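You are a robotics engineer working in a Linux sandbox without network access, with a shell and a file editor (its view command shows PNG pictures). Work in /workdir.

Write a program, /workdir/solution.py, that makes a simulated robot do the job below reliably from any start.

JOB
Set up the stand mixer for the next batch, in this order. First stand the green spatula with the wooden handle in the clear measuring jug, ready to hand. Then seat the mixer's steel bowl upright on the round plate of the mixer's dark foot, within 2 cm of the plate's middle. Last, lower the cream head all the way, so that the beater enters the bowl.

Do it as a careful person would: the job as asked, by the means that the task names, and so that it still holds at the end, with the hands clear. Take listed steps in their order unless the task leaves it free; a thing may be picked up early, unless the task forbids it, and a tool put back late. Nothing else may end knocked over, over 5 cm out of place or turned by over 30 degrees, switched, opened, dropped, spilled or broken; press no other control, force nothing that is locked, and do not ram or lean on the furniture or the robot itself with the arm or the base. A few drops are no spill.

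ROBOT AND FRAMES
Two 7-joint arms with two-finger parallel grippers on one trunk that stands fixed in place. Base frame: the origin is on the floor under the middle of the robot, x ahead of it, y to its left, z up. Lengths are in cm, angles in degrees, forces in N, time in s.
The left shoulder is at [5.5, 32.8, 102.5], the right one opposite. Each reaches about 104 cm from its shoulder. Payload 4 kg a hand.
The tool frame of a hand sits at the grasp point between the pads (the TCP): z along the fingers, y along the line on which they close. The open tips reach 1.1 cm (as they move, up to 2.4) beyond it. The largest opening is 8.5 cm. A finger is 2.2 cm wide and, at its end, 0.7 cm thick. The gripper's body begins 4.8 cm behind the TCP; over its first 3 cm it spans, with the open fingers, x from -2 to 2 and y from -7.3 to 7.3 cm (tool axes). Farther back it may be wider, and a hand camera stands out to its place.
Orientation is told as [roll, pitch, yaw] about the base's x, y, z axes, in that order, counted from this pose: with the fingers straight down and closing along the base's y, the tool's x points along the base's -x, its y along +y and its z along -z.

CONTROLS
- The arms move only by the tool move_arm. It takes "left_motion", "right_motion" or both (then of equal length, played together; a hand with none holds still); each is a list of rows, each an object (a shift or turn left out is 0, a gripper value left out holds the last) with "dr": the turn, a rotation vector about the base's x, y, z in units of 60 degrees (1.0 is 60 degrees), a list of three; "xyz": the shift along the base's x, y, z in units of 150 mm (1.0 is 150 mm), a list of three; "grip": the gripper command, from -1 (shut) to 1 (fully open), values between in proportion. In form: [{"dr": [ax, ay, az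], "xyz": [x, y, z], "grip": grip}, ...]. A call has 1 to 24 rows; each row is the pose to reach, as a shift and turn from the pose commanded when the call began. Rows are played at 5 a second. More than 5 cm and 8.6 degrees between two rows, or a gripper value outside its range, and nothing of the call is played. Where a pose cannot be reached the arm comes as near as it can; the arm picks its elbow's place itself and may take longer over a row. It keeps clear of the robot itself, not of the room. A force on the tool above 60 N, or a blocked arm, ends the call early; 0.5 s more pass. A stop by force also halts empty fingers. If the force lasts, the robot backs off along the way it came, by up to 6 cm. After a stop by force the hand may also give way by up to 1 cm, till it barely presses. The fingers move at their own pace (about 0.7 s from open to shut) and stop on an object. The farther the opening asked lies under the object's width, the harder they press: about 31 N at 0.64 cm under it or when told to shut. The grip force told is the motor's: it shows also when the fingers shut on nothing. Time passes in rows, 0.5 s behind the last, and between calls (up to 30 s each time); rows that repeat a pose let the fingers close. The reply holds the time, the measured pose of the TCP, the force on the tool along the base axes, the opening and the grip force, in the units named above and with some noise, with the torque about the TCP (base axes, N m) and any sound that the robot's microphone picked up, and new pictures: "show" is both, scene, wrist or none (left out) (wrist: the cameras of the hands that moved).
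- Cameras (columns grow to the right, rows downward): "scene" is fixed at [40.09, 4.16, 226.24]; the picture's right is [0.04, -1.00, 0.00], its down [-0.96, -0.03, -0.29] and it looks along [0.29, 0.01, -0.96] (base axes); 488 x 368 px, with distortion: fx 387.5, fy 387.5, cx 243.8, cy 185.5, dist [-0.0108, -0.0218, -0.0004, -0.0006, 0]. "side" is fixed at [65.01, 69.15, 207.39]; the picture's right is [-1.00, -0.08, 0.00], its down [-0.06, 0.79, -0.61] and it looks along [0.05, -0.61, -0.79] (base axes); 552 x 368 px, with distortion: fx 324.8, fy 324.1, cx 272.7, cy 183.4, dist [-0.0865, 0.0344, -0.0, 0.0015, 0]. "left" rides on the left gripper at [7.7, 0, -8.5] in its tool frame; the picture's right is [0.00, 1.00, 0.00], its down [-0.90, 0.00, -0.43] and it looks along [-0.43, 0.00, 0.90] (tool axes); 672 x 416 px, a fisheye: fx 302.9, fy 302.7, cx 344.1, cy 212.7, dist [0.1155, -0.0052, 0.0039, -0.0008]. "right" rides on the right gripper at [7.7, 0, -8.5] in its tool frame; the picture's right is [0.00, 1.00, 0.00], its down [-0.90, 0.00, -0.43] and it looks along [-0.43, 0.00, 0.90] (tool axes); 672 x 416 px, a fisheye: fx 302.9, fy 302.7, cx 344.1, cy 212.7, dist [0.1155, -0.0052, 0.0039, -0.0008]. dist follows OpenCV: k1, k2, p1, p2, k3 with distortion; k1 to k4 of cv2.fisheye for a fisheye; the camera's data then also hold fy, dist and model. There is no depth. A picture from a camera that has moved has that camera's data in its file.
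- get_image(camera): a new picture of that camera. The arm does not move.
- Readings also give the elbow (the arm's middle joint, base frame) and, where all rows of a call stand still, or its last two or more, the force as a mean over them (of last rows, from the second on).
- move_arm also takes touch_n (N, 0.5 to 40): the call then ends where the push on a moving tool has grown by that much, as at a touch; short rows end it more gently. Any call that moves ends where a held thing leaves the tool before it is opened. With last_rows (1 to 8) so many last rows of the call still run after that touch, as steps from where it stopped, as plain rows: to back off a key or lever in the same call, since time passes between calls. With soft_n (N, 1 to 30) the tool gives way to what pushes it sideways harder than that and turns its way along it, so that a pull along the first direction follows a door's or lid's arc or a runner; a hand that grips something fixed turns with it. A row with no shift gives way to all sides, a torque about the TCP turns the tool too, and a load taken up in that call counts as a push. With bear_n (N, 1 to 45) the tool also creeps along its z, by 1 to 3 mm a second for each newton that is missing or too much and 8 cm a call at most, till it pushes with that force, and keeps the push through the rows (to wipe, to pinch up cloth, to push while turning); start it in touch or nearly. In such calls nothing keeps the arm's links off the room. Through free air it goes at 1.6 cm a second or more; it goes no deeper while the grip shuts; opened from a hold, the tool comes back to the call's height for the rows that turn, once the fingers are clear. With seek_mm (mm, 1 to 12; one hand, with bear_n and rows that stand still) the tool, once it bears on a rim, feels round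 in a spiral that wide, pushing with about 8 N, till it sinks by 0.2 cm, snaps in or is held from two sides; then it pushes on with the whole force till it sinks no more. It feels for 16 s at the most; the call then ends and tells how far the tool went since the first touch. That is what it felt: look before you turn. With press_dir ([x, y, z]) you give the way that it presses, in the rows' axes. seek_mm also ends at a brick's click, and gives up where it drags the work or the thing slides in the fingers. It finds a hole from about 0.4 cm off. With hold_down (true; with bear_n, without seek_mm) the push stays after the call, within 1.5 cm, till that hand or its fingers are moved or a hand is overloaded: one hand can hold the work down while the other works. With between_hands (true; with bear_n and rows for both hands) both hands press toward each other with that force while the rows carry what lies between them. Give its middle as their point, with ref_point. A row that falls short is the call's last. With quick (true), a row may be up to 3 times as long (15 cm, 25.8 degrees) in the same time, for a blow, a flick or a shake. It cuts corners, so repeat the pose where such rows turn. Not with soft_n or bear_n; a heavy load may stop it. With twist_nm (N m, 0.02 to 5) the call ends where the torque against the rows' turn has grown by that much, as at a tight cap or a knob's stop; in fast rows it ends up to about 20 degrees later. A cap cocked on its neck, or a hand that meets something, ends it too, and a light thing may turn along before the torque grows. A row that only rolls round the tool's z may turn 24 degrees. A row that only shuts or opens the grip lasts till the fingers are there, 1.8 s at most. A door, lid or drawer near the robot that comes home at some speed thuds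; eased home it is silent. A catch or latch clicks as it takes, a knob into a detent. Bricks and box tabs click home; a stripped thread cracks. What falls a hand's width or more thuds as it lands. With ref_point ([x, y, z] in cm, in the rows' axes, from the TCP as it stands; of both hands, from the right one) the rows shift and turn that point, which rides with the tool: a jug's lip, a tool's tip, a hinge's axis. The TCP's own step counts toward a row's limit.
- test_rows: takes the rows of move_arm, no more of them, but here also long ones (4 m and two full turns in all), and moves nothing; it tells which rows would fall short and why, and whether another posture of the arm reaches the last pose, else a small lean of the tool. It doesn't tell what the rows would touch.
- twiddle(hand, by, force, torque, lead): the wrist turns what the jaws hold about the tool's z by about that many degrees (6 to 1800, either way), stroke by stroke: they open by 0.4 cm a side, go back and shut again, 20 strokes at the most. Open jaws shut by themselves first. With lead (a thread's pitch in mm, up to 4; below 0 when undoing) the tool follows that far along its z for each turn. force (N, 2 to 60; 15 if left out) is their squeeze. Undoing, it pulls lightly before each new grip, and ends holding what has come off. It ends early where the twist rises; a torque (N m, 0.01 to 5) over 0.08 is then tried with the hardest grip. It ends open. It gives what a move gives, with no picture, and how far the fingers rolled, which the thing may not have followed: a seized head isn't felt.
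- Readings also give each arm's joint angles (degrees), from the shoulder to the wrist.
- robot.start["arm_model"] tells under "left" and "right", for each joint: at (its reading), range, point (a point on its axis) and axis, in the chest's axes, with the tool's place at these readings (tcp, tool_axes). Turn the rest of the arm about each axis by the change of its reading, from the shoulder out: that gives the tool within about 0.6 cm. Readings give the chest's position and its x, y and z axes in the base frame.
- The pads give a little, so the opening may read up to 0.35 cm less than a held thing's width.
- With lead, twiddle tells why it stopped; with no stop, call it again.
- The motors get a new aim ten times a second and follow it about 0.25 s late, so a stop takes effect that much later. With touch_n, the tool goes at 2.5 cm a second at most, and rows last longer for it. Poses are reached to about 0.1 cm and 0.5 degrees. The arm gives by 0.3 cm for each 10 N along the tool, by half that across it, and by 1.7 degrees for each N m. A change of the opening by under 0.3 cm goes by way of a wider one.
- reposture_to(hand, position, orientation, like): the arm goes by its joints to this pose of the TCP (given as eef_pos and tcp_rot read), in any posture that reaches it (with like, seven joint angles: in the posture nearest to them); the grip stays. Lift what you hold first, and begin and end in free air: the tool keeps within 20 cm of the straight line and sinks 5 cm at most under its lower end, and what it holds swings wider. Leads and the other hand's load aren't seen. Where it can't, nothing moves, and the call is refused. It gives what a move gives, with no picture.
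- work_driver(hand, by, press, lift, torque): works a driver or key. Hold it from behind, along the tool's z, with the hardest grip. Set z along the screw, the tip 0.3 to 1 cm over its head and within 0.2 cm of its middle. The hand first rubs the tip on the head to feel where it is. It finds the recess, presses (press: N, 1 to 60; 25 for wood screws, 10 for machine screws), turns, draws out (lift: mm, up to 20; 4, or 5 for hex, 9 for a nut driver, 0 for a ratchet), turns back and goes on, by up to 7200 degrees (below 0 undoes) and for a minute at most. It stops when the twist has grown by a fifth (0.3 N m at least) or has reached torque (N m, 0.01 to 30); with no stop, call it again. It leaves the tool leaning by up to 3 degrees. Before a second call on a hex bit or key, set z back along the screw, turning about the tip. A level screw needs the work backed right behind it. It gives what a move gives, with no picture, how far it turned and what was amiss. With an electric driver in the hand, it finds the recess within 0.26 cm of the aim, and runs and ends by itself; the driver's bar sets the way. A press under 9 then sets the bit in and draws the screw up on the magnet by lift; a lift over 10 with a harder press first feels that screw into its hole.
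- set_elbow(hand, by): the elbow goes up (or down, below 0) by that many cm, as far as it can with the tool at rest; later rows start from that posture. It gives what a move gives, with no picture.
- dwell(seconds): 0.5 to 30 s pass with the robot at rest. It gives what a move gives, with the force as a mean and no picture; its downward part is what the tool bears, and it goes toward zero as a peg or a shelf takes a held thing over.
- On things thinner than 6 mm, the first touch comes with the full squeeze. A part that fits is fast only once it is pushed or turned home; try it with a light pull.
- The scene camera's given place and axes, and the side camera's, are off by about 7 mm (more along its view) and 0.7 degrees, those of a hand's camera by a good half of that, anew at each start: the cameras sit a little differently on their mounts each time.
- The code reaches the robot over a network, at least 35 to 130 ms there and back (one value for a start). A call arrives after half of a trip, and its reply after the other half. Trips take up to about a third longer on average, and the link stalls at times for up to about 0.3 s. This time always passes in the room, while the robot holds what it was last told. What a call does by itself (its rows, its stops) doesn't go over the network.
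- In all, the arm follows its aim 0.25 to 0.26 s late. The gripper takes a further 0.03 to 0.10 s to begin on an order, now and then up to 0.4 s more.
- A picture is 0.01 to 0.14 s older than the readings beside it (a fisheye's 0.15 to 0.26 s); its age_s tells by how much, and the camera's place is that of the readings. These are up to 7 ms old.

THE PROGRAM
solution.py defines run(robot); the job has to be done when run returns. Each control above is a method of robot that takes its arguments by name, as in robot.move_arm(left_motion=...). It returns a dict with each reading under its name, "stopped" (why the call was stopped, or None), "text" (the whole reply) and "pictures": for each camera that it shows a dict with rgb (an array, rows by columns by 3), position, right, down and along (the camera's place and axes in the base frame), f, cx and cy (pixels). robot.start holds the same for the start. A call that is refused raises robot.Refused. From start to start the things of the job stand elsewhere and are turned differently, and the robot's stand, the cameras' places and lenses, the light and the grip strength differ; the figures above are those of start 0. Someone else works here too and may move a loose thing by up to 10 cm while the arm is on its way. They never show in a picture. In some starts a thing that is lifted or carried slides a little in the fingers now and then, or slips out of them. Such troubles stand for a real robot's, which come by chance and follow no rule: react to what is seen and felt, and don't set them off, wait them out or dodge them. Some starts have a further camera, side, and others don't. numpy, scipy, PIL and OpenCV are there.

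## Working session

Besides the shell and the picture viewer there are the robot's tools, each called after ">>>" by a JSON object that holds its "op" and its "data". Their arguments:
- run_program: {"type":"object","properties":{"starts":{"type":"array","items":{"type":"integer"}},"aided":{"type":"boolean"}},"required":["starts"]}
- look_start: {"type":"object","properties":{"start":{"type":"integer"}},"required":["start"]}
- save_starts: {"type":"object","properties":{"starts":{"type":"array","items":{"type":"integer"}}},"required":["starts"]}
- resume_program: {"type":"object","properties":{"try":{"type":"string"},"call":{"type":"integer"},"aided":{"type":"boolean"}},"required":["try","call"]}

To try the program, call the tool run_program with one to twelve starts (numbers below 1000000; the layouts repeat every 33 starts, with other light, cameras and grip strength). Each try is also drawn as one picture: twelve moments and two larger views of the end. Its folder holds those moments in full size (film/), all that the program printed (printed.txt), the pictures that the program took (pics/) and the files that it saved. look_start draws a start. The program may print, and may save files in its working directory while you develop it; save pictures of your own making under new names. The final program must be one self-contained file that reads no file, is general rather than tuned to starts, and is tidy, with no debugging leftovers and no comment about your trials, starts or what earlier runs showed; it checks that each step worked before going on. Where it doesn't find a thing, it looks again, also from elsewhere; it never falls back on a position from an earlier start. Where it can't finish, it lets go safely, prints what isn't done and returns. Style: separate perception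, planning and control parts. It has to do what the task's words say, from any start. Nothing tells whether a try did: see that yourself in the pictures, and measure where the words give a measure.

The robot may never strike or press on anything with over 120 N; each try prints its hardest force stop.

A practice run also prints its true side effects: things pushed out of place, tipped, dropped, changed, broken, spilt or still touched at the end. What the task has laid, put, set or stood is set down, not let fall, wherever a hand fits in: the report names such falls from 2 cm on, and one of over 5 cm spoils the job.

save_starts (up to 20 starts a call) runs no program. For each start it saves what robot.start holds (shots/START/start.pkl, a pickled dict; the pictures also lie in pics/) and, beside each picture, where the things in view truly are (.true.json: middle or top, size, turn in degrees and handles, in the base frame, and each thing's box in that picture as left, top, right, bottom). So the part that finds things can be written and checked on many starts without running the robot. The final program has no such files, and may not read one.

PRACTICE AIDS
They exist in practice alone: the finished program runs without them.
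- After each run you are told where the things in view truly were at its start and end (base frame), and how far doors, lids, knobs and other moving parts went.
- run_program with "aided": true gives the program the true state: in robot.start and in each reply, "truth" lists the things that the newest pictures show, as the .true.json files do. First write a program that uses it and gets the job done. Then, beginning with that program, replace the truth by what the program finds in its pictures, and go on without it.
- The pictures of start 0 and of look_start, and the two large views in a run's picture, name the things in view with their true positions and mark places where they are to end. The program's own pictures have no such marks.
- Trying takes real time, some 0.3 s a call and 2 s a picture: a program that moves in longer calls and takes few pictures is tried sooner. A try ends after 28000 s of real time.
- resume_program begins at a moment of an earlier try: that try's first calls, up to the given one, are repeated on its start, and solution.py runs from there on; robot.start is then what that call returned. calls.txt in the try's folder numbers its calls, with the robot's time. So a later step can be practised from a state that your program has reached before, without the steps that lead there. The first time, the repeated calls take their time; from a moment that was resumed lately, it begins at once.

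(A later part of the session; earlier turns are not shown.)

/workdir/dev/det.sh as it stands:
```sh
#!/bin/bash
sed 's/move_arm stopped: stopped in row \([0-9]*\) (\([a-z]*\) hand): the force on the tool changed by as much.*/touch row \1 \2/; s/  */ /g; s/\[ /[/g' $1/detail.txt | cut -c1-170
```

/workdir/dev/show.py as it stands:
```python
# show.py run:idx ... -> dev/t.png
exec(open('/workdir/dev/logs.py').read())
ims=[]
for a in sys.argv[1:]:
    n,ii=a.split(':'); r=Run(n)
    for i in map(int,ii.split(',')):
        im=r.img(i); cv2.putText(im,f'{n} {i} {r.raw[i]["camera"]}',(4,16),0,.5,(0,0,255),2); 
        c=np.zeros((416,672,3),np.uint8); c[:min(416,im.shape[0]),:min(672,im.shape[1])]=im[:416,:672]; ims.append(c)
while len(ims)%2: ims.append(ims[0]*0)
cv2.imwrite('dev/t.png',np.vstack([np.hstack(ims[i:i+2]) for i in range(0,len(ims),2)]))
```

>>> {"op": "run_program", "data": {"starts": [7,12,18,1,2,4,5,6,8,9,10,11], "aided": true}}

```text
start 7: the program ran to its end; ended at 247 s after 148 calls; force stops 0; side effects: none; picture: runs/014_start7/film.png
truly, at the start (base frame, cm): silicone spatula middle [49.3, -3.7, 90.6], turned 77.0 degrees; jug top [57.5, -27.7, 90.4], turned -166.0 degrees; mixer bowl middle [74.4, 34.0, 97.5], turned 0.0 degrees; stand mixer middle [74.2, 1.3, 101.2], turned 1.0 degrees; stand mixer head middle [73.9, 10.9, 126.2], turned to 49.9 degrees (shut 0.0, open 50.0); measuring jug middle [56.1, -28.0, 97.2], turned -166.0 degrees
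truly, at the end (base frame, cm): silicone spatula middle [58.3, -32.0, 102.8], turned 100.0 degrees; jug top [57.5, -27.6, 90.4], turned -167.0 degrees; mixer bowl middle [75.3, -5.8, 101.6], turned -20.0 degrees; stand mixer middle [74.2, 1.3, 101.2], turned 1.0 degrees; stand mixer head middle [74.1, 2.4, 118.6], turned to -0.0 degrees (shut 0.0, open 50.0); measuring jug middle [56.0, -28.0, 97.2], turned -167.0 degrees
truly, parts that move: stand mixer head turns from 0 (shut) to 50 (open) degrees: 49.9 at the start, -0 to 49.9 on the way, -0 at the end; stand mixer speed dial turns from 0 (shut) to 120 (open) degrees: 0 at the start, 0 to 0 on the way, 0 at the end; stand mixer beater turns from 0 (shut) to 180 (open) degrees: 0 at the start, 0 to 0 on the way, 0 at the end; right dry goods cupboard sliding door slides from 0 (shut) to 440 (open) mm: 0 at the start, 0 to 0 on the way, 0 at the end; dial turns from 0 (shut) to 355 (open) degrees: 0 at the start, 0 to 0 on the way, 0 at the end
Done: the spatula stands in the jug, the bowl is on the plate and the head is down.
== end call 148 t=247 cpu=44 pictures 64

start 12: the program ran to its end; ended at 450 s after 262 calls; force stops 0; side effects: none; picture: runs/014_start12/film.png
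truly, at the start (base frame, cm): silicone spatula middle [58.6, -8.1, 90.6], turned -75.0 degrees; jug top [71.6, -34.3, 90.4], turned -143.0 degrees; mixer bowl middle [65.6, 30.1, 97.5], turned 0.0 degrees; stand mixer middle [83.0, -1.6, 101.2], turned -5.0 degrees; stand mixer head middle [83.8, 8.0, 126.2], turned to 49.9 degrees (shut 0.0, open 50.0); measuring jug middle [70.4, -35.2, 97.2], turned -143.0 degrees
truly, at the end (base frame, cm): silicone spatula middle [73.5, -38.2, 102.7], turned 116.0 degrees; jug top [71.6, -34.3, 90.4], turned -143.0 degrees; mixer bowl middle [83.8, -8.3, 101.6], turned 0.0 degrees; stand mixer middle [83.0, -1.6, 101.2], turned -5.0 degrees; stand mixer head middle [83.1, -0.5, 118.6], turned to -0.0 degrees (shut 0.0, open 50.0)
truly, parts that move: stand mixer head turns from 0 (shut) to 50 (open) degrees: 49.9 at the start, -0 to 49.9 on the way, -0 at the end; top deck oven temperature dial turns from 0 (shut) to 270 (open) degrees: 0 at the start, 0 to 0 on the way, 0 at the end; dial turns from 0 (shut) to 355 (open) degrees: 0 at the start, 0 to 0 on the way, 0 at the end; stand mixer beater turns from 0 (shut) to 180 (open) degrees: 0 at the start, 0 to 0 on the way, 0 at the end; right dry goods cupboard sliding door slides from 0 (shut) to 440 (open) mm: 0 at the start, 0 to 0 on the way, 0 at the end
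Trouble: the spatula isn't in the fingers.
Trouble: the spatula isn't in the fingers.
Trouble: the bowl can't be brought to the plate with this grip.
Trouble: the bowl can't be brought to the plate with this grip.
Done: the spatula stands in the jug, the bowl is on the plate and the head is down.
== end call 262 t=449 cpu=79 pictures 95

start 18: the program ran to its end; ended at 292 s after 178 calls; force stops 0; side effects: none; picture: runs/014_start18/film.png
truly, at the start (base frame, cm): silicone spatula middle [56.9, -9.7, 90.6], turned 87.0 degrees; jug top [94.5, -25.7, 90.4], turned -26.0 degrees; mixer bowl middle [67.6, 26.6, 97.5], turned 0.0 degrees; stand mixer middle [84.7, 0.0, 101.2], turned -90.0 degrees; stand mixer head middle [94.3, 0.0, 126.2], turned to 50.0 degrees (shut 0.0, open 50.0)
truly, at the end (base frame, cm): silicone spatula middle [98.8, -26.0, 102.8], turned 177.0 degrees; jug top [94.4, -25.7, 90.4], turned -26.0 degrees; mixer bowl middle [78.4, -0.8, 101.6], turned -49.0 degrees; stand mixer middle [84.7, 0.0, 101.2], turned -90.0 degrees; stand mixer head middle [85.8, 0.0, 118.6], turned to -0.0 degrees (shut 0.0, open 50.0)
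truly, parts that move: stand mixer head turns from 0 (shut) to 50 (open) degrees: 50 at the start, -0 to 50 on the way, -0 at the end; stand mixer beater turns from 0 (shut) to 180 (open) degrees: 0 at the start, 0 to 0 on the way, 0 at the end; stand mixer speed dial turns from 0 (shut) to 120 (open) degrees: 0 at the start, 0 to 0 on the way, 0 at the end; right dry goods cupboard sliding door slides from 0 (shut) to 440 (open) mm: 0 at the start, 0 to 0 on the way, 0 at the end; dial turns from 0 (shut) to 355 (open) degrees: 0 at the start, 0 to 0 on the way, 0 at the end
Trouble: the head isn't all the way down.
Done: the spatula stands in the jug, the bowl is on the plate and the head is down.
== end call 178 t=292 cpu=55 pictures 79

start 1: the program ran to its end; ended at 248 s after 146 calls; force stops 0; side effects: none; picture: runs/014_start1/film.png
truly, at the start (base frame, cm): silicone spatula middle [52.0, -15.5, 90.6], turned 92.0 degrees; jug top [80.7, -21.7, 90.4], turned 3.0 degrees; mixer bowl middle [66.5, 27.0, 97.5], turned 0.0 degrees; stand mixer middle [79.7, 0.0, 101.2], turned -90.0 degrees; stand mixer head middle [89.3, 0.0, 126.2], turned to 50.0 degrees (shut 0.0, open 50.0); dial middle [64.7, 61.0, 94.8], turned to 0.0 degrees (shut 0.0, open 355.0); kitchen timer middle [64.7, 61.0, 91.7], turned -90.0 degrees
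truly, at the end (base frame, cm): silicone spatula middle [84.5, -23.2, 102.8], turned 159.0 degrees; jug top [80.4, -21.5, 90.4], turned 2.0 degrees; mixer bowl middle [73.4, 0.8, 101.6], turned 53.0 degrees; stand mixer middle [79.7, 0.0, 101.2], turned -90.0 degrees; stand mixer head middle [80.8, 0.0, 118.6], turned to -0.0 degrees (shut 0.0, open 50.0)
truly, parts that move: stand mixer head turns from 0 (shut) to 50 (open) degrees: 50 at the start, -0 to 50 on the way, -0 at the end; dial turns from 0 (shut) to 355 (open) degrees: 0 at the start, 0 to 0 on the way, 0 at the end; stand mixer beater turns from 0 (shut) to 180 (open) degrees: 0 at the start, 0 to 0 on the way, 0 at the end; stand mixer speed dial turns from 0 (shut) to 120 (open) degrees: 0 at the start, 0 to 0 on the way, 0 at the end; right dry goods cupboard sliding door slides from 0 (shut) to 440 (open) mm: 0 at the start, 0 to 0 on the way, 0 at the end
Done: the spatula stands in the jug, the bowl is on the plate and the head is down.
== end call 146 t=248 cpu=50 pictures 64

start 2: the program ran to its end; ended at 250 s after 155 calls; force stops 0; side effects: none; picture: runs/014_start2/film.png
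truly, at the start (base frame, cm): silicone spatula middle [54.9, -15.2, 90.6], turned 49.0 degrees; jug top [85.7, -24.2, 90.4], turned -20.0 degrees; mixer bowl middle [63.3, 27.9, 97.5], turned 0.0 degrees; stand mixer middle [84.7, 0.0, 101.2], turned -90.0 degrees; stand mixer head middle [94.3, 0.0, 126.2], turned to 50.0 degrees (shut 0.0, open 50.0)
truly, at the end (base frame, cm): silicone spatula middle [89.7, -25.7, 102.8], turned 160.0 degrees; jug top [85.5, -24.2, 90.4], turned -20.0 degrees; mixer bowl middle [78.6, 0.7, 101.6], turned 42.0 degrees; stand mixer middle [84.7, 0.0, 101.2], turned -90.0 degrees; stand mixer head middle [85.8, 0.0, 118.6], turned to -0.0 degrees (shut 0.0, open 50.0)
truly, parts that move: stand mixer head turns from 0 (shut) to 50 (open) degrees: 50 at the start, -0 to 50 on the way, -0 at the end; dial turns from 0 (shut) to 355 (open) degrees: 0 at the start, 0 to 0 on the way, 0 at the end; stand mixer beater turns from 0 (shut) to 180 (open) degrees: 0 at the start, 0 to 0 on the way, 0 at the end; stand mixer speed dial turns from 0 (shut) to 120 (open) degrees: 0 at the start, 0 to 0 on the way, 0 at the end; right dry goods cupboard sliding door slides from 0 (shut) to 440 (open) mm: 0 at the start, 0 to 0 on the way, 0 at the end
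Done: the spatula stands in the jug, the bowl is on the plate and the head is down.
== end call 155 t=250 cpu=53 pictures 67

start 4: the program ran to its end; ended at 233 s after 142 calls; force stops 0; side effects: none; picture: runs/014_start4/film.png
truly, at the start (base frame, cm): silicone spatula middle [51.0, -35.6, 90.6], turned -55.0 degrees; jug top [72.3, -32.4, 90.4], turned -94.0 degrees; mixer bowl middle [72.9, 24.7, 97.5], turned 0.0 degrees; stand mixer middle [79.3, -1.2, 101.2], turned -90.0 degrees; stand mixer head middle [88.9, -1.1, 126.2], turned to 49.9 degrees (shut 0.0, open 50.0); measuring jug middle [72.2, -33.9, 97.2], turned -94.0 degrees; dial middle [59.7, 61.0, 94.8], turned to 0.0 degrees (shut 0.0, open 355.0); kitchen timer middle [59.7, 61.0, 91.7], turned -90.0 degrees
truly, at the end (base frame, cm): silicone spatula middle [75.0, -29.0, 102.7], turned -132.0 degrees; jug top [72.2, -32.4, 90.4], turned -94.0 degrees; mixer bowl middle [73.0, -1.7, 101.6], turned -62.0 degrees; stand mixer middle [79.3, -1.2, 101.2], turned -90.0 degrees; stand mixer head middle [80.4, -1.2, 118.6], turned to -0.0 degrees (shut 0.0, open 50.0)
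truly, parts that move: stand mixer head turns from 0 (shut) to 50 (open) degrees: 49.9 at the start, -0 to 49.9 on the way, -0 at the end; dial turns from 0 (shut) to 355 (open) degrees: 0 at the start, 0 to 0 on the way, 0 at the end; stand mixer beater turns from 0 (shut) to 180 (open) degrees: 0 at the start, 0 to 0 on the way, 0 at the end; right dry goods cupboard sliding door slides from 0 (shut) to 440 (open) mm: 0 at the start, 0 to 0 on the way, 0 at the end; stand mixer speed dial turns from 0 (shut) to 120 (open) degrees: 0 at the start, 0 to 0 on the way, 0 at the end
Done: the spatula stands in the jug, the bowl is on the plate and the head is down.
== end call 142 t=233 cpu=47 pictures 64

start 5: the program ran to its end; ended at 268 s after 164 calls; force stops 0; side effects: none; picture: runs/014_start5/film.png
truly, at the start (base frame, cm): silicone spatula middle [57.5, -16.7, 90.6], turned 89.0 degrees; jug top [99.4, -26.4, 90.4], turned -140.0 degrees; mixer bowl middle [78.9, 26.9, 97.5], turned 0.0 degrees; stand mixer middle [84.7, 0.0, 101.2], turned -90.0 degrees; stand mixer head middle [94.3, 0.0, 126.2], turned to 50.0 degrees (shut 0.0, open 50.0)
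truly, at the end (base frame, cm): silicone spatula middle [103.8, -26.3, 102.8], turned 179.0 degrees; jug top [99.3, -26.4, 90.4], turned -139.0 degrees; mixer bowl middle [78.1, -0.7, 101.6], turned -65.0 degrees; stand mixer middle [84.7, 0.0, 101.2], turned -90.0 degrees; stand mixer head middle [85.8, 0.0, 118.6], turned to -0.0 degrees (shut 0.0, open 50.0)
truly, parts that move: stand mixer head turns from 0 (shut) to 50 (open) degrees: 50 at the start, -0 to 50 on the way, -0 at the end; dial turns from 0 (shut) to 355 (open) degrees: 0 at the start, 0 to 0 on the way, 0 at the end; top deck oven temperature dial turns from 0 (shut) to 270 (open) degrees: 0 at the start, 0 to 0 on the way, 0 at the end; stand mixer beater turns from 0 (shut) to 180 (open) degrees: 0 at the start, 0 to 0 on the way, 0 at the end; stand mixer speed dial turns from 0 (shut) to 120 (open) degrees: 0 at the start, 0 to 0 on the way, 0 at the end; right dry goods cupboard sliding door slides from 0 (shut) to 440 (open) mm: 0 at the start, 0 to 0 on the way, 0 at the end
Trouble: the spatula isn't in the fingers.
Done: the spatula stands in the jug, the bowl is on the plate and the head is down.
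== end call 164 t=268 cpu=51 pictures 69

start 6: the program ran to its end; ended at 242 s after 147 calls; force stops 0; side effects: none; picture: runs/014_start6/film.png
truly, at the start (base frame, cm): silicone spatula middle [63.2, -26.3, 90.6], turned -178.0 degrees; jug top [99.5, -27.3, 90.4], turned 150.0 degrees; mixer bowl middle [76.2, 24.8, 97.5], turned 0.0 degrees; stand mixer middle [84.7, 0.0, 101.2], turned -90.0 degrees; stand mixer head middle [94.3, 0.0, 126.2], turned to 50.0 degrees (shut 0.0, open 50.0)
truly, at the end (base frame, cm): silicone spatula middle [103.6, -26.4, 102.9], turned -172.0 degrees; jug top [99.1, -27.3, 90.4], turned 150.0 degrees; mixer bowl middle [78.0, -0.8, 101.6], turned -63.0 degrees; stand mixer middle [84.7, 0.0, 101.2], turned -90.0 degrees; stand mixer head middle [85.8, 0.0, 118.6], turned to -0.0 degrees (shut 0.0, open 50.0)
truly, parts that move: stand mixer head turns from 0 (shut) to 50 (open) degrees: 50 at the start, -0 to 50 on the way, -0 at the end; dial turns from 0 (shut) to 355 (open) degrees: 0 at the start, 0 to 0 on the way, 0 at the end; stand mixer beater turns from 0 (shut) to 180 (open) degrees: 0 at the start, 0 to 0 on the way, 0 at the end; stand mixer speed dial turns from 0 (shut) to 120 (open) degrees: 0 at the start, 0 to 0 on the way, 0 at the end; right dry goods cupboard sliding door slides from 0 (shut) to 440 (open) mm: 0 at the start, 0 to 0 on the way, 0 at the end
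Done: the spatula stands in the jug, the bowl is on the plate and the head is down.
== end call 147 t=242 cpu=45 pictures 64

start 8: the program ran to its end; ended at 254 s after 158 calls; force stops 0; side effects: none; picture: runs/014_start8/film.png
truly, at the start (base frame, cm): silicone spatula middle [54.0, -30.7, 90.6], turned -84.0 degrees; jug top [94.5, -28.2, 90.4], turned -36.0 degrees; mixer bowl middle [61.8, 37.0, 97.5], turned 0.0 degrees; stand mixer middle [79.7, 5.0, 101.2], turned -90.0 degrees; stand mixer head middle [89.3, 5.0, 126.2], turned to 50.0 degrees (shut 0.0, open 50.0)
truly, at the end (base frame, cm): silicone spatula middle [98.6, -28.2, 102.6], turned 179.0 degrees; jug top [94.3, -28.2, 90.4], turned -36.0 degrees; mixer bowl middle [73.5, 4.0, 101.6], turned -55.0 degrees; stand mixer middle [79.7, 5.0, 101.2], turned -90.0 degrees; stand mixer head middle [80.8, 5.0, 118.6], turned to -0.0 degrees (shut 0.0, open 50.0)
truly, parts that move: stand mixer head turns from 0 (shut) to 50 (open) degrees: 50 at the start, -0 to 50 on the way, -0 at the end; stand mixer beater turns from 0 (shut) to 180 (open) degrees: 0 at the start, 0 to 0 on the way, 0 at the end; dial turns from 0 (shut) to 355 (open) degrees: 0 at the start, 0 to 0 on the way, 0 at the end; stand mixer speed dial turns from 0 (shut) to 120 (open) degrees: 0 at the start, 0 to 0 on the way, 0 at the end; right dry goods cupboard sliding door slides from 0 (shut) to 440 (open) mm: 0 at the start, 0 to 0 on the way, 0 at the end
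Done: the spatula stands in the jug, the bowl is on the plate and the head is down.
== end call 158 t=254 cpu=47 pictures 67

start 9: the program ran to its end; ended at 341 s after 202 calls; force stops 0; side effects: none; picture: runs/014_start9/film.png
truly, at the start (base frame, cm): silicone spatula middle [62.8, -23.5, 90.6], turned -91.0 degrees; jug top [92.4, -36.0, 90.4], turned -3.0 degrees; mixer bowl middle [63.0, 30.7, 97.5], turned 0.0 degrees; stand mixer middle [84.7, 0.0, 101.2], turned -90.0 degrees; stand mixer head middle [94.3, 0.0, 126.2], turned to 50.0 degrees (shut 0.0, open 50.0)
truly, at the end (base frame, cm): silicone spatula middle [95.9, -38.3, 102.8], turned 149.0 degrees; jug top [92.1, -35.9, 90.4], turned -3.0 degrees; mixer bowl middle [78.8, -0.3, 101.6], turned -45.0 degrees; stand mixer middle [84.7, 0.0, 101.2], turned -90.0 degrees; stand mixer head middle [85.8, 0.0, 118.6], turned to -0.0 degrees (shut 0.0, open 50.0)
truly, parts that move: stand mixer head turns from 0 (shut) to 50 (open) degrees: 50 at the start, -0 to 50 on the way, -0 at the end; dial turns from 0 (shut) to 355 (open) degrees: 0 at the start, 0 to 0 on the way, 0 at the end; stand mixer beater turns from 0 (shut) to 180 (open) degrees: 0 at the start, 0 to 0 on the way, 0 at the end; stand mixer speed dial turns from 0 (shut) to 120 (open) degrees: 0 at the start, 0 to 0 on the way, 0 at the end; right dry goods cupboard sliding door slides from 0 (shut) to 440 (open) mm: 0 at the start, 0 to 0 on the way, 0 at the end
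Trouble: the spatula isn't in the fingers.
Trouble: the spatula can't be stood in the jug with this grip.
Done: the spatula stands in the jug, the bowl is on the plate and the head is down.
== end call 202 t=340 cpu=62 pictures 75

start 10: the program ran to its end; ended at 224 s after 141 calls; force stops 0; side effects: none; picture: runs/014_start10/film.png
truly, at the start (base frame, cm): silicone spatula middle [15.2, -59.3, 90.6], turned -130.0 degrees; jug top [41.2, -88.2, 90.4], turned 36.0 degrees; mixer bowl middle [62.5, -22.9, 97.5], turned -45.0 degrees; stand mixer middle [66.4, -64.3, 101.2], turned -53.0 degrees; stand mixer head middle [74.0, -58.4, 126.2], turned to 49.9 degrees (shut 0.0, open 50.0); measuring jug middle [42.4, -87.3, 97.2], turned 36.0 degrees; paper bread bag middle [23.1, -103.7, 104.5]; stand mixer beater middle [60.5, -68.8, 122.4], turned to 0.0 degrees (shut 0.0, open 180.0)
truly, at the end (base frame, cm): silicone spatula middle [41.4, -92.5, 102.7], turned 91.0 degrees; jug top [41.2, -88.1, 90.4], turned 36.0 degrees; mixer bowl middle [61.0, -69.5, 101.6], turned -69.0 degrees; stand mixer middle [66.4, -64.3, 101.2], turned -53.0 degrees; stand mixer head middle [67.2, -63.6, 118.6], turned to -0.0 degrees (shut 0.0, open 50.0); stand mixer beater middle [60.8, -68.5, 103.1], turned to 0.0 degrees (shut 0.0, open 180.0); stand mixer speed dial middle [77.6, -64.9, 118.8], turned to 0.0 degrees (shut 0.0, open 120.0)
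truly, parts that move: stand mixer head turns from 0 (shut) to 50 (open) degrees: 49.9 at the start, -0 to 49.9 on the way, -0 at the end; stand mixer beater turns from 0 (shut) to 180 (open) degrees: 0 at the start, 0 to 0 on the way, 0 at the end; stand mixer speed dial turns from 0 (shut) to 120 (open) degrees: 0 at the start, 0 to 0 on the way, 0 at the end; right dry goods cupboard sliding door slides from 0 (shut) to 440 (open) mm: 0 at the start, 0 to 0 on the way, 0 at the end; dial turns from 0 (shut) to 355 (open) degrees: 0 at the start, 0 to 0 on the way, 0 at the end
Done: the spatula stands in the jug, the bowl is on the plate and the head is down.
== end call 141 t=224 cpu=49 pictures 67

start 11: the program ran to its end; ended at 256 s after 160 calls; force stops 0; side effects: none; picture: runs/014_start11/film.png
truly, at the start (base frame, cm): silicone spatula middle [58.5, -17.0, 90.6], turned 101.0 degrees; jug top [88.1, -32.2, 90.4], turned -108.0 degrees; mixer bowl middle [70.1, 29.1, 97.5], turned 0.0 degrees; stand mixer middle [84.7, 0.0, 101.2], turned -90.0 degrees; stand mixer head middle [94.3, 0.0, 126.2], turned to 50.0 degrees (shut 0.0, open 50.0)
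truly, at the end (base frame, cm): silicone spatula middle [91.6, -34.6, 102.6], turned 146.0 degrees; jug top [88.0, -32.3, 90.4], turned -108.0 degrees; mixer bowl middle [78.4, -0.6, 101.6], turned -57.0 degrees; stand mixer middle [84.7, 0.0, 101.2], turned -90.0 degrees; stand mixer head middle [85.8, 0.0, 118.6], turned to -0.0 degrees (shut 0.0, open 50.0)
truly, parts that move: stand mixer head turns from 0 (shut) to 50 (open) degrees: 50 at the start, -0 to 50 on the way, -0 at the end; dial turns from 0 (shut) to 355 (open) degrees: 0 at the start, 0 to 0 on the way, 0 at the end; stand mixer beater turns from 0 (shut) to 180 (open) degrees: 0 at the start, 0 to 0 on the way, 0 at the end; stand mixer speed dial turns from 0 (shut) to 120 (open) degrees: 0 at the start, 0 to 0 on the way, 0 at the end; right dry goods cupboard sliding door slides from 0 (shut) to 440 (open) mm: 0 at the start, 0 to 0 on the way, 0 at the end; top deck oven temperature dial turns from 0 (shut) to 270 (open) degrees: 0 at the start, 0 to 0 on the way, 0 at the end
Done: the spatula stands in the jug, the bowl is on the plate and the head is down.
== end call 160 t=256 cpu=49 pictures 67
```

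```bash
cd /workdir; for d in runs/014*; do cp $d/log.pkl data/$(basename $d).pkl; done; dev/det.sh runs/014_start12 | sed -n 8,200p | cut -c1-150
```

```text
== stand_spatula call 23 t=40 cpu=7
 find spatula v10+3 True s0.63 2.6s [58.11 -8.1 90.68] yaw -75 tilt 0 err [-0.49 0. 0.03] 0.3deg
 track jug v10+3 True s0.26 0.4s [71.34 -34.44 89.96] yaw -2 tilt 0 err [-0.26 -0.14 -0.04] 0.0deg
 track spatula v13+1 True s0.61 0.4s [58.41 -7.95 90.74] yaw -75 tilt 0 err [-0.19 0.15 0.09] 0.1deg
 home 10.27 [0.19 0.07 0. ] [0.11 -0.17 0.01]
 track spatula v14+1 True s0.62 0.3s [58.41 -7.88 90.75] yaw -75 tilt 0 err [-0.19 0.22 0.1 ] 0.1deg
 home 10.28 [-0.04 0.1 0. ] [-0.28 0.13 0.18]
Trouble: the spatula isn't in the fingers.
== stand_spatula call 40 t=72 cpu=14
 find spatula v15+3 True s0.68 2.6s [62.74 -13.83 91.03] yaw -75 tilt 2 shifted [4.33 -5.94 1.03] err [-0.46 0.37 0.38] 0.9deg
 track jug v15+3 True s0.23 0.4s [71.59 -34.23 89.93] yaw -2 tilt 0 err [-0.01 0.07 -0.07] 0.0deg
 track spatula v18+1 True s0.63 0.3s [62.87 -13.86 91.08] yaw -75 tilt 3 err [-0.33 0.34 0.43] 0.7deg
 home 13.12 [0.14 -0.05 0.13] [-0.19 -0.05 0.17]
 track spatula v19+1 True s0.63 0.2s [62.78 -13.8 91.07] yaw -75 tilt 3 err [-0.42 0.4 0.42] 0.7deg
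 home 13.12 [-0.09 0.11 -0.05] [-0.17 -0.05 0.18]
Trouble: the spatula isn't in the fingers.
== stand_spatula call 58 t=104 cpu=20
 find spatula v20+3 True s0.68 2.5s [63.98 -13.47 91. ] yaw -78 tilt 2 shifted [1.2 0.33 1. ] err [-0.42 0.43 0.35] 0.8deg
 track jug v20+3 True s0.23 0.3s [71.66 -34.22 89.94] yaw -1 tilt 0 err [0.06 0.08 -0.06] 0.0deg
 track spatula v23+1 True s0.63 0.4s [64.02 -13.49 90.99] yaw -78 tilt 3 err [-0.38 0.41 0.34] 0.6deg
 home 13.26 [-0.01 -0.07 0.02] [0.32 0.07 0.1 ]
 track spatula v24+1 True s0.63 0.4s [63.99 -13.48 90.99] yaw -78 tilt 3 err [-0.41 0.42 0.34] 0.6deg
 home 13.25 [-0.07 0.11 0.01] [0.23 -0.05 0.26]
 in_hand spatula v25+1 s0.57 0.2s [63.95 -13.56 96.35] yaw -76 tilt 4 err [-0.25 0.34 0.15] 0.5deg
 track jug v26+3 True s0.15 0.3s [71.31 -34.22 89.92] yaw -1 tilt 0 err [-0.29 0.08 -0.08] 0.0deg
 in_hand spatula v29+3 s0.56 0.4s [70.77 -33.7 121.57] yaw 149 tilt 90 err [-0.03 -0. 0.27] 0.0deg
 stays jug v29+3 True s0.17 0.2s [71.49 -34.16 89.92] yaw -1 tilt 0 err [-0.11 0.14 -0.08] 0.0deg
 home 1.17 [0.32 0.25 0.19] [-0.07 -0.11 -0.3 ]
 in_hand spatula v32+3 s0.55 0.4s [71.18 -33.56 121.66] yaw 13 tilt 90 err [-0.02 0.04 0.16] 0.0deg
 stays jug v32+3 True s0.20 0.2s [71.5 -34.17 89.92] yaw -1 tilt 0 err [-0.1 0.13 -0.08] 0.0deg
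 home 1.22 [-0.01 0.11 0.12] [-0.06 0.29 -0.88]
 [99] touch row 7 right
 tip [0.01 -0.04 0.17]
 stays jug v35+2 True s0.15 0.1s [71.5 -34.17 89.92] yaw -1 tilt 0 err [-0.1 0.13 -0.08] 0.0deg
 [102] touch row 2 right
 find spatula v37+3 True s0.42 2.9s [73.1 -38.04 103.13] yaw 115 tilt 68 shifted [1.57 -3.73 -0.67] err [-0.4 0.16 0.43] 0.0deg
 track jug v37+3 True s0.23 0.4s [71.6 -34.28 89.92] yaw -2 tilt 0 err [0. 0.02 -0.08] 0.0deg
== seat_bowl call 114 t=190 cpu=34
 find mixer v40+3 True s0.53 1.2s [82.05 -8.26 89.96] yaw 85 tilt 0 err [-0.33 0.36 -0.04] 0.0deg
 find bowl v40+3 True s0.42 1.3s [63.58 30.37 89.98] yaw 0 tilt 0 err [-0.16 0.29 -0.03] 0.4deg
 track bowl v43+3 True s0.54 0.5s [63.82 30.19 90. ] yaw -1 tilt 0 err [0.09 0.09 -0.01] 0.5deg
 see_bowl_handle bowl v43+3 s0.00 0.2s [63.83 30.18 90.02] yaw -2 tilt 0 err [0.1 0.04 0.02] 2.0deg
 track bowl v46+1 True s0.60 0.1s [63.68 30.23 90.05] yaw -2 tilt 0 err [-0.07 0.09 0.05] 1.8deg
 home 3.73 [-0.1 0.04 0.05] [0.07 -0.29 0.05]
 track bowl v47+1 True s0.60 0.1s [63.59 30.26 90.05] yaw -2 tilt 0 err [-0.15 0.11 0.05] 1.9deg
 home 3.75 [-0.16 -0. 0.02] [0.08 0.15 0.07]
 in_hand bowl v48+1 s0.67 0.9s [60.41 30.41 90.75] yaw -0 tilt 11 shifted [-3.08 0.12 -1.69] err [-0.94 0.37 0.09] 3.1deg
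 [145] touch row 2 left
Trouble: the bowl can't be brought to the plate with this grip.
== seat_bowl call 147 t=248 cpu=42
 find mixer v49+3 True s0.54 1.0s [82.33 -8.42 89.89] yaw 85 tilt 0 err [-0.06 0.2 -0.11] 0.3deg
 find bowl v49+3 True s0.54 0.9s [63.15 30.34 90.02] yaw 3 tilt 1 shifted [2.73 -0.11 0.46] err [0.09 0.17 -0.01] 0.6deg
 track bowl v52+3 True s0.53 0.5s [63.15 30.26 90.04] yaw 2 tilt 1 err [0.08 0.08 0.02] 0.2deg
 see_bowl_handle bowl v52+3 s0.00 0.2s [63.17 30.24 90.05] yaw 1 tilt 1 err [0.09 0.01 0.03] 1.3deg
 track bowl v55+1 True s0.60 0.2s [63.03 30.33 90.08] yaw 1 tilt 1 err [-0.07 0.1 0.06] 1.0deg
 home 3.40 [-0.15 0.03 0.04] [-0.09 -0.01 0.14]
 track bowl v56+1 True s0.61 0.1s [62.95 30.33 90.08] yaw 1 tilt 0 err [-0.15 0.1 0.07] 1.2deg
 home 3.40 [-0.08 0.07 -0.11] [-0.12 0.03 0.05]
 in_hand bowl v57+1 s0.57 1.0s [62.1 30.62 92.41] yaw 2 tilt 2 err [-0.27 0.05 0.23] 3.2deg
 in_hand bowl v58+3 s0.58 2.1s [75.83 -9.4 96.25] yaw -5 tilt 7 shifted [-1.58 0.72 -1.25] err [-0.12 -0.22 0.36] 1.4deg
 track mixer v58+3 True s0.48 0.7s [82.42 -8.43 89.92] yaw 85 tilt 0 err [0.03 0.19 -0.08] 0.3deg
 [182] touch row 1 left
Trouble: the bowl can't be brought to the plate with this grip.
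== seat_bowl call 184 t=315 cpu=53
 find mixer v61+3 True s0.53 1.1s [82.42 -8.5 89.92] yaw 85 tilt 0 err [0.03 0.12 -0.08] 0.3deg
 find bowl v61+3 True s0.55 1.0s [61.41 31.39 89.95] yaw 4 tilt 1 shifted [0.97 0.45 -0.71] err [0.11 -0.13 -0.06] 1.8deg
 track bowl v64+3 True s0.52 0.5s [61.47 31.42 89.93] yaw 4 tilt 0 err [0.14 -0.08 -0.08] 1.8deg
 see_bowl_handle bowl v64+3 s0.00 0.2s [61.48 31.42 89.92] yaw 5 tilt 0 err [0.14 -0.07 -0.08] 1.2deg
 track bowl v67+1 True s0.61 0.1s [61.27 31.39 89.95] yaw 5 tilt 0 err [-0.07 -0.11 -0.06] 1.2deg
 home 3.51 [-0.22 -0.03 0.08] [0.06 -0.15 -0.12]
 track bowl v68+1 True s0.62 0.1s [61.23 31.45 89.95] yaw 5 tilt 0 err [-0.11 -0.05 -0.06] 1.3deg
 home 3.50 [-0.03 0.01 -0.06] [0.04 -0.07 -0.22]
 in_hand bowl v69+1 s0.56 0.9s [60.45 31.78 92.33] yaw 5 tilt 1 err [-0.08 -0.07 -0.01] 3.6deg
 in_hand bowl v70+3 s0.58 3.0s [76.74 -9.91 97.28] yaw -4 tilt 3 err [-0.11 -0.31 0.19] 3.1deg
 track mixer v70+3 True s0.49 0.7s [82.45 -8.4 89.92] yaw 85 tilt 0 err [0.06 0.22 -0.08] 0.4deg
 in_hand bowl v73+3 s0.54 2.9s [81.45 -8.28 95.47] yaw -4 tilt 1 err [-0.04 -0.25 0.26] 4.3deg
 track mixer v73+3 True s0.47 1.1s [82.41 -8.48 89.94] yaw 85 tilt 0 err [0.03 0.14 -0.06] 0.4deg
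 [219] touch row 2 left
 seat True [0.06 0.08 -0.01]
 track bowl v76+1 True s0.62 0.3s [81.79 -8.08 93.81] yaw -5 tilt 0 err [-0.1 0.06 -0.31] 4.6deg
 find mixer v77+3 True s0.46 1.5s [82.42 -8.42 89.93] yaw 85 tilt 0 err [0.04 0.2 -0.07] 0.4deg
 find bowl v77+3 True s0.51 0.9s [82. -8.15 93.92] yaw -4 tilt 0 err [0.08 -0. -0.19] 4.3deg
== lower_head call 229 t=391 cpu=72
 find mixer v80+3 True s0.47 1.3s [82.34 -8.42 89.92] yaw 85 tilt 0 err [-0.05 0.2 -0.08] 0.4deg
 see_head v80+3 s0.00 0.8s 50.0 
 track mixer v83+3 True s0.40 0.8s [82.37 -8.47 89.9 ] yaw 85 tilt 0 err [-0.02 0.15 -0.1 ] 0.2deg
 track bowl v83+3 True s0.51 0.4s [82.01 -8.22 93.96] yaw -4 tilt 0 err [0.09 -0.05 -0.15] 4.1deg
 home 6.94 [-0. -0.11 0.06] [0.02 0.08 0.05]
 track mixer v86+3 True s0.40 0.8s [82.34 -8.44 89.9 ] yaw 85 tilt 0 err [-0.04 0.18 -0.1 ] 0.1deg
 track bowl v86+3 True s0.50 0.4s [82. -8.2 93.97] yaw -4 tilt 0 err [0.07 -0.04 -0.14] 4.1deg
 home 6.94 [-0.03 0.09 -0.12] [0.1 0.14 0.13]
 [249] touch row 12 right
 head True [0.03 -0.11 -0.08]
 see_head v89+3 s0.00 0.6s 0.5 
 see_head v92+3 s0.00 0.5s 0.5 
Done: the spatula stands in the jug, the bowl is on the plate and the head is down.
== end call 262 t=449 cpu=79 pictures 95
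```

```bash
cd /workdir; dev/det.sh runs/014_start5 | sed -n 8,24p | cut -c1-150; echo; dev/det.sh runs/014_start9 | sed -n 8,36p | cut -c1-150; echo; dev/det.sh runs/014_start18 | sed -n '/lower_head/,$p' | cut -c1-150; grep -h " head \(True\|False\)" runs/014*/detail.txt
```

```text
== stand_spatula call 26 t=43 cpu=6
 find spatula v10+3 True s0.61 2.9s [57.52 -16.78 90.75] yaw 89 tilt 0 err [0.02 -0.08 0.1 ] 0.0deg
 track jug v10+3 True s0.27 0.2s [99.4 -26.36 89.98] yaw -2 tilt 0 err [-0. 0.04 -0.02] 0.0deg
 track spatula v13+1 True s0.60 0.3s [57.52 -16.64 90.75] yaw 89 tilt 0 err [0.02 0.06 0.1 ] 0.0deg
 home 13.50 [-0.01 0.06 0.04] [-0. -0.2 0. ]
 track spatula v14+1 True s0.60 0.2s [57.49 -16.76 90.74] yaw 89 tilt 0 err [-0.01 -0.06 0.09] 0.1deg
 home 13.52 [-0.08 -0.07 -0.09] [0.21 0.3 -0.08]
Trouble: the spatula isn't in the fingers.
== stand_spatula call 46 t=77 cpu=11
 find spatula v15+3 True s0.61 2.8s [61.12 -21.63 90.81] yaw 94 tilt 3 shifted [3.63 -4.87 0.81] err [-0.18 0.17 0.16] 0.4deg
 track jug v15+3 True s0.26 0.3s [99.43 -26.19 89.98] yaw -3 tilt 0 err [0.03 0.21 -0.02] 0.0deg
 track spatula v18+1 True s0.60 0.2s [61.26 -21.69 90.67] yaw 94 tilt 3 err [-0.04 0.11 0.02] 0.5deg
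 home 13.58 [0.1 -0.05 0.02] [0.21 -0.08 0.29]
 track spatula v19+1 True s0.61 0.3s [61.29 -21.69 90.67] yaw 94 tilt 3 err [-0.01 0.11 0.02] 0.5deg
 home 13.59 [0.01 -0.01 -0.07] [0.13 0.01 -0.33]
 in_hand spatula v20+1 s0.56 0.2s [61.3 -21.92 96.32] yaw 94 tilt 3 err [-0. -0.02 0.12] 1.0deg
 track jug v21+3 True s0.18 0.4s [99.7 -26.28 89.99] yaw -2 tilt 0 err [0.3 0.12 -0.01] 0.0deg

== stand_spatula call 25 t=43 cpu=6
 find spatula v10+3 True s0.60 2.6s [62.76 -23.33 90.69] yaw -91 tilt 0 err [-0.04 0.17 0.04] 0.4deg
 track jug v10+3 True s0.28 0.3s [92.34 -36.06 90.05] yaw -7 tilt 0 err [-0.06 -0.06 0.05] 0.0deg
 track spatula v13+1 True s0.59 0.3s [62.8 -23.36 90.71] yaw -91 tilt 0 err [0. 0.14 0.06] 0.3deg
 home 12.46 [-0.03 -0.12 0.07] [0.2 -0. 0.16]
 track spatula v14+1 True s0.61 0.3s [62.83 -23.33 90.72] yaw -91 tilt 0 err [0.03 0.17 0.07] 0.3deg
 home 12.46 [0.01 0.08 -0.08] [-0.2 0. 0.19]
 [42] touch row 3 right
Trouble: the spatula isn't in the fingers.
== stand_spatula call 45 t=77 cpu=12
 find spatula v15+3 True s0.56 2.6s [62.68 -18.18 90.77] yaw -105 tilt 1 shifted [-0.15 5.15 0.77] err [-0.02 0.12 0.12] 0.8deg
 track jug v15+3 True s0.26 0.3s [92.46 -36.15 90.06] yaw -9 tilt 0 err [0.06 -0.15 0.06] 0.0deg
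 track spatula v18+1 True s0.61 0.3s [62.82 -18.21 90.76] yaw -105 tilt 1 err [0.12 0.09 0.11] 0.7deg
 home 17.19 [0.1 -0.06 0.05] [-0.37 -0.01 0.24]
 track spatula v19+1 True s0.60 0.3s [62.76 -18.2 90.77] yaw -105 tilt 2 err [0.06 0.1 0.12] 0.6deg
 home 17.11 [0.02 0.09 -0.03] [0.05 0.19 -0.13]
 in_hand spatula v20+1 s0.46 0.2s [62.7 -18.23 96.59] yaw -106 tilt 2 err [0. 0.17 0.29] 0.3deg
 [67] touch row 3 right
Trouble: the spatula can't be stood in the jug with this grip.
== stand_spatula call 69 t=121 cpu=18
 find spatula v21+3 True s0.60 2.8s [69.11 -30.29 90.69] yaw -86 tilt 2 err [0.01 0.11 0.04] 0.7deg
 track jug v21+3 True s0.27 0.4s [92.52 -36.09 90.06] yaw -9 tilt 0 err [0.12 -0.09 0.06] 0.0deg
 track spatula v24+1 True s0.62 0.4s [68.99 -30.28 90.78] yaw -85 tilt 2 err [-0.11 0.12 0.13] 0.5deg
 home 10.92 [-0.22 -0.01 0.12] [0.1 0.01 0.4 ]
 track spatula v25+1 True s0.63 0.5s [68.92 -30.16 90.79] yaw -85 tilt 3 err [-0.18 0.24 0.14] 0.5deg
 home 10.89 [-0.01 0.12 -0.06] [-0.33 -0.03 -0.05]
 in_hand spatula v26+1 s0.54 0.2s [68.86 -30.12 96.4 ] yaw -86 tilt 2 err [-0.14 0.18 0.1 ] 0.6deg
 track jug v27+3 True s0.15 0.4s [92.34 -36.52 90.09] yaw -10 tilt 0 err [-0.06 -0.52 0.09] 0.0deg
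 in_hand spatula v30+3 s0.56 0.4s [91.79 -36.34 122.28] yaw -45 tilt 89 err [-0.01 -0.04 0.58] 0.0deg

== lower_head call 119 t=194 cpu=37
 find mixer v49+3 True s0.52 1.1s [77.74 0.03 90.02] yaw -0 tilt 0 err [0.04 0.03 0.02] 0.3deg
 see_head v49+3 s0.00 0.6s 50.0 
 track mixer v52+3 True s0.45 0.9s [77.75 0.05 90.04] yaw -0 tilt 0 err [0.05 0.05 0.04] 0.3deg
 track bowl v52+3 True s0.50 0.5s [77.27 0.6 94.14] yaw -50 tilt 0 err [0.06 -0.03 0.03] 1.5deg
 home 5.58 [-0. -0.02 0.04] [-0.22 0.11 -0.19]
 track mixer v55+3 True s0.45 0.9s [77.73 0.1 90.04] yaw -0 tilt 0 err [0.03 0.1 0.04] 0.2deg
 track bowl v55+3 True s0.50 0.4s [77.24 0.67 94.14] yaw -50 tilt 0 err [0.03 0.04 0.04] 1.4deg
 home 5.59 [0.04 0.11 0.02] [0.25 -0.23 0.33]
 head False [-0.37 0.04 -2. ]
 see_head v58+3 s0.00 0.7s 49.0 
 see_head v61+3 s0.00 0.6s 49.0 
Trouble: the head isn't all the way down.
== lower_head call 148 t=242 cpu=46
 find mixer v64+3 True s0.53 0.9s [77.75 0.05 90.04] yaw -0 tilt 0 err [0.05 0.05 0.04] 0.2deg
 see_head v64+3 s0.00 0.5s 49.0 
 track mixer v67+3 True s0.44 0.9s [77.67 0.1 90.04] yaw -0 tilt 0 err [-0.03 0.1 0.04] 0.2deg
 track bowl v67+3 True s0.49 0.5s [77.25 0.68 94.16] yaw -50 tilt 0 err [0.04 0.06 0.06] 1.2deg
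 home 5.39 [-0.08 0.04 -0.05] [0.09 -0.01 -0.17]
 track mixer v70+3 True s0.44 0.9s [77.69 0.13 90.04] yaw -0 tilt 0 err [-0.01 0.13 0.04] 0.2deg
 track bowl v70+3 True s0.50 0.5s [77.27 0.71 94.18] yaw -50 tilt 0 err [0.06 0.08 0.07] 1.2deg
 home 5.41 [-0.02 0.08 0.11] [-0.21 -0.08 0.36]
 [166] touch row 12 right
 head True [-0.13 0.11 -0.22]
 see_head v73+3 s0.00 0.9s 0.5 
 see_head v76+3 s0.00 0.6s 0.0 
Done: the spatula stands in the jug, the bowl is on the plate and the head is down.
== end call 178 t=292 cpu=55 pictures 79
  head True [-0.12 -0.11 -0.15]
  head True [-0.03  0.1  -0.13]
  head True [-0.05 -0.12 -0.17]
  head True [ 0.03 -0.11 -0.08]
  head False [-0.37  0.04 -2.  ]
  head True [-0.13  0.11 -0.22]
  head True [ 0.23 -0.05 -0.37]
  head True [-0.07  0.16 -0.1 ]
  head True [-0.21 -0.02 -0.2 ]
  head True [-0.09  0.13 -0.19]
  head True [-0.01 -0.15  0.03]
  head True [-0.09 -0.07 -0.1 ]
  head True [-0.02 -0.19 -0.41]
```

```bash
cd /workdir; sed -n '120,150p' runs/014_start18/calls.txt | cut -c1-220; OMP_NUM_THREADS=1 python3 dev/show.py 014_start18:55,56,70,71 014_start5:60,61
```

```text
120 195.9 s get_image
121 196.0 s get_image
122 196.1 s get_image
123 200.0 s move_arm
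124 203.0 s reposture_to
125 205.9 s reposture_to
126 208.1 s reposture_to
127 208.2 s get_image
128 208.2 s get_image
129 208.3 s get_image
130 210.7 s move_arm
131 210.8 s get_image
132 210.8 s get_image
133 210.9 s get_image
134 213.2 s move_arm
135 216.9 s move_arm
136 217.8 s move_arm
137 230.2 s move_arm
138 231.1 s move_arm
139 234.9 s move_arm
140 234.9 s get_image
141 235.0 s get_image
142 235.1 s get_image
143 238.1 s reposture_to
144 240.2 s reposture_to
145 242.5 s reposture_to
146 242.6 s get_image
147 242.8 s get_image
148 242.8 s get_image
149 243.6 s get_image
150 243.7 s get_image
```

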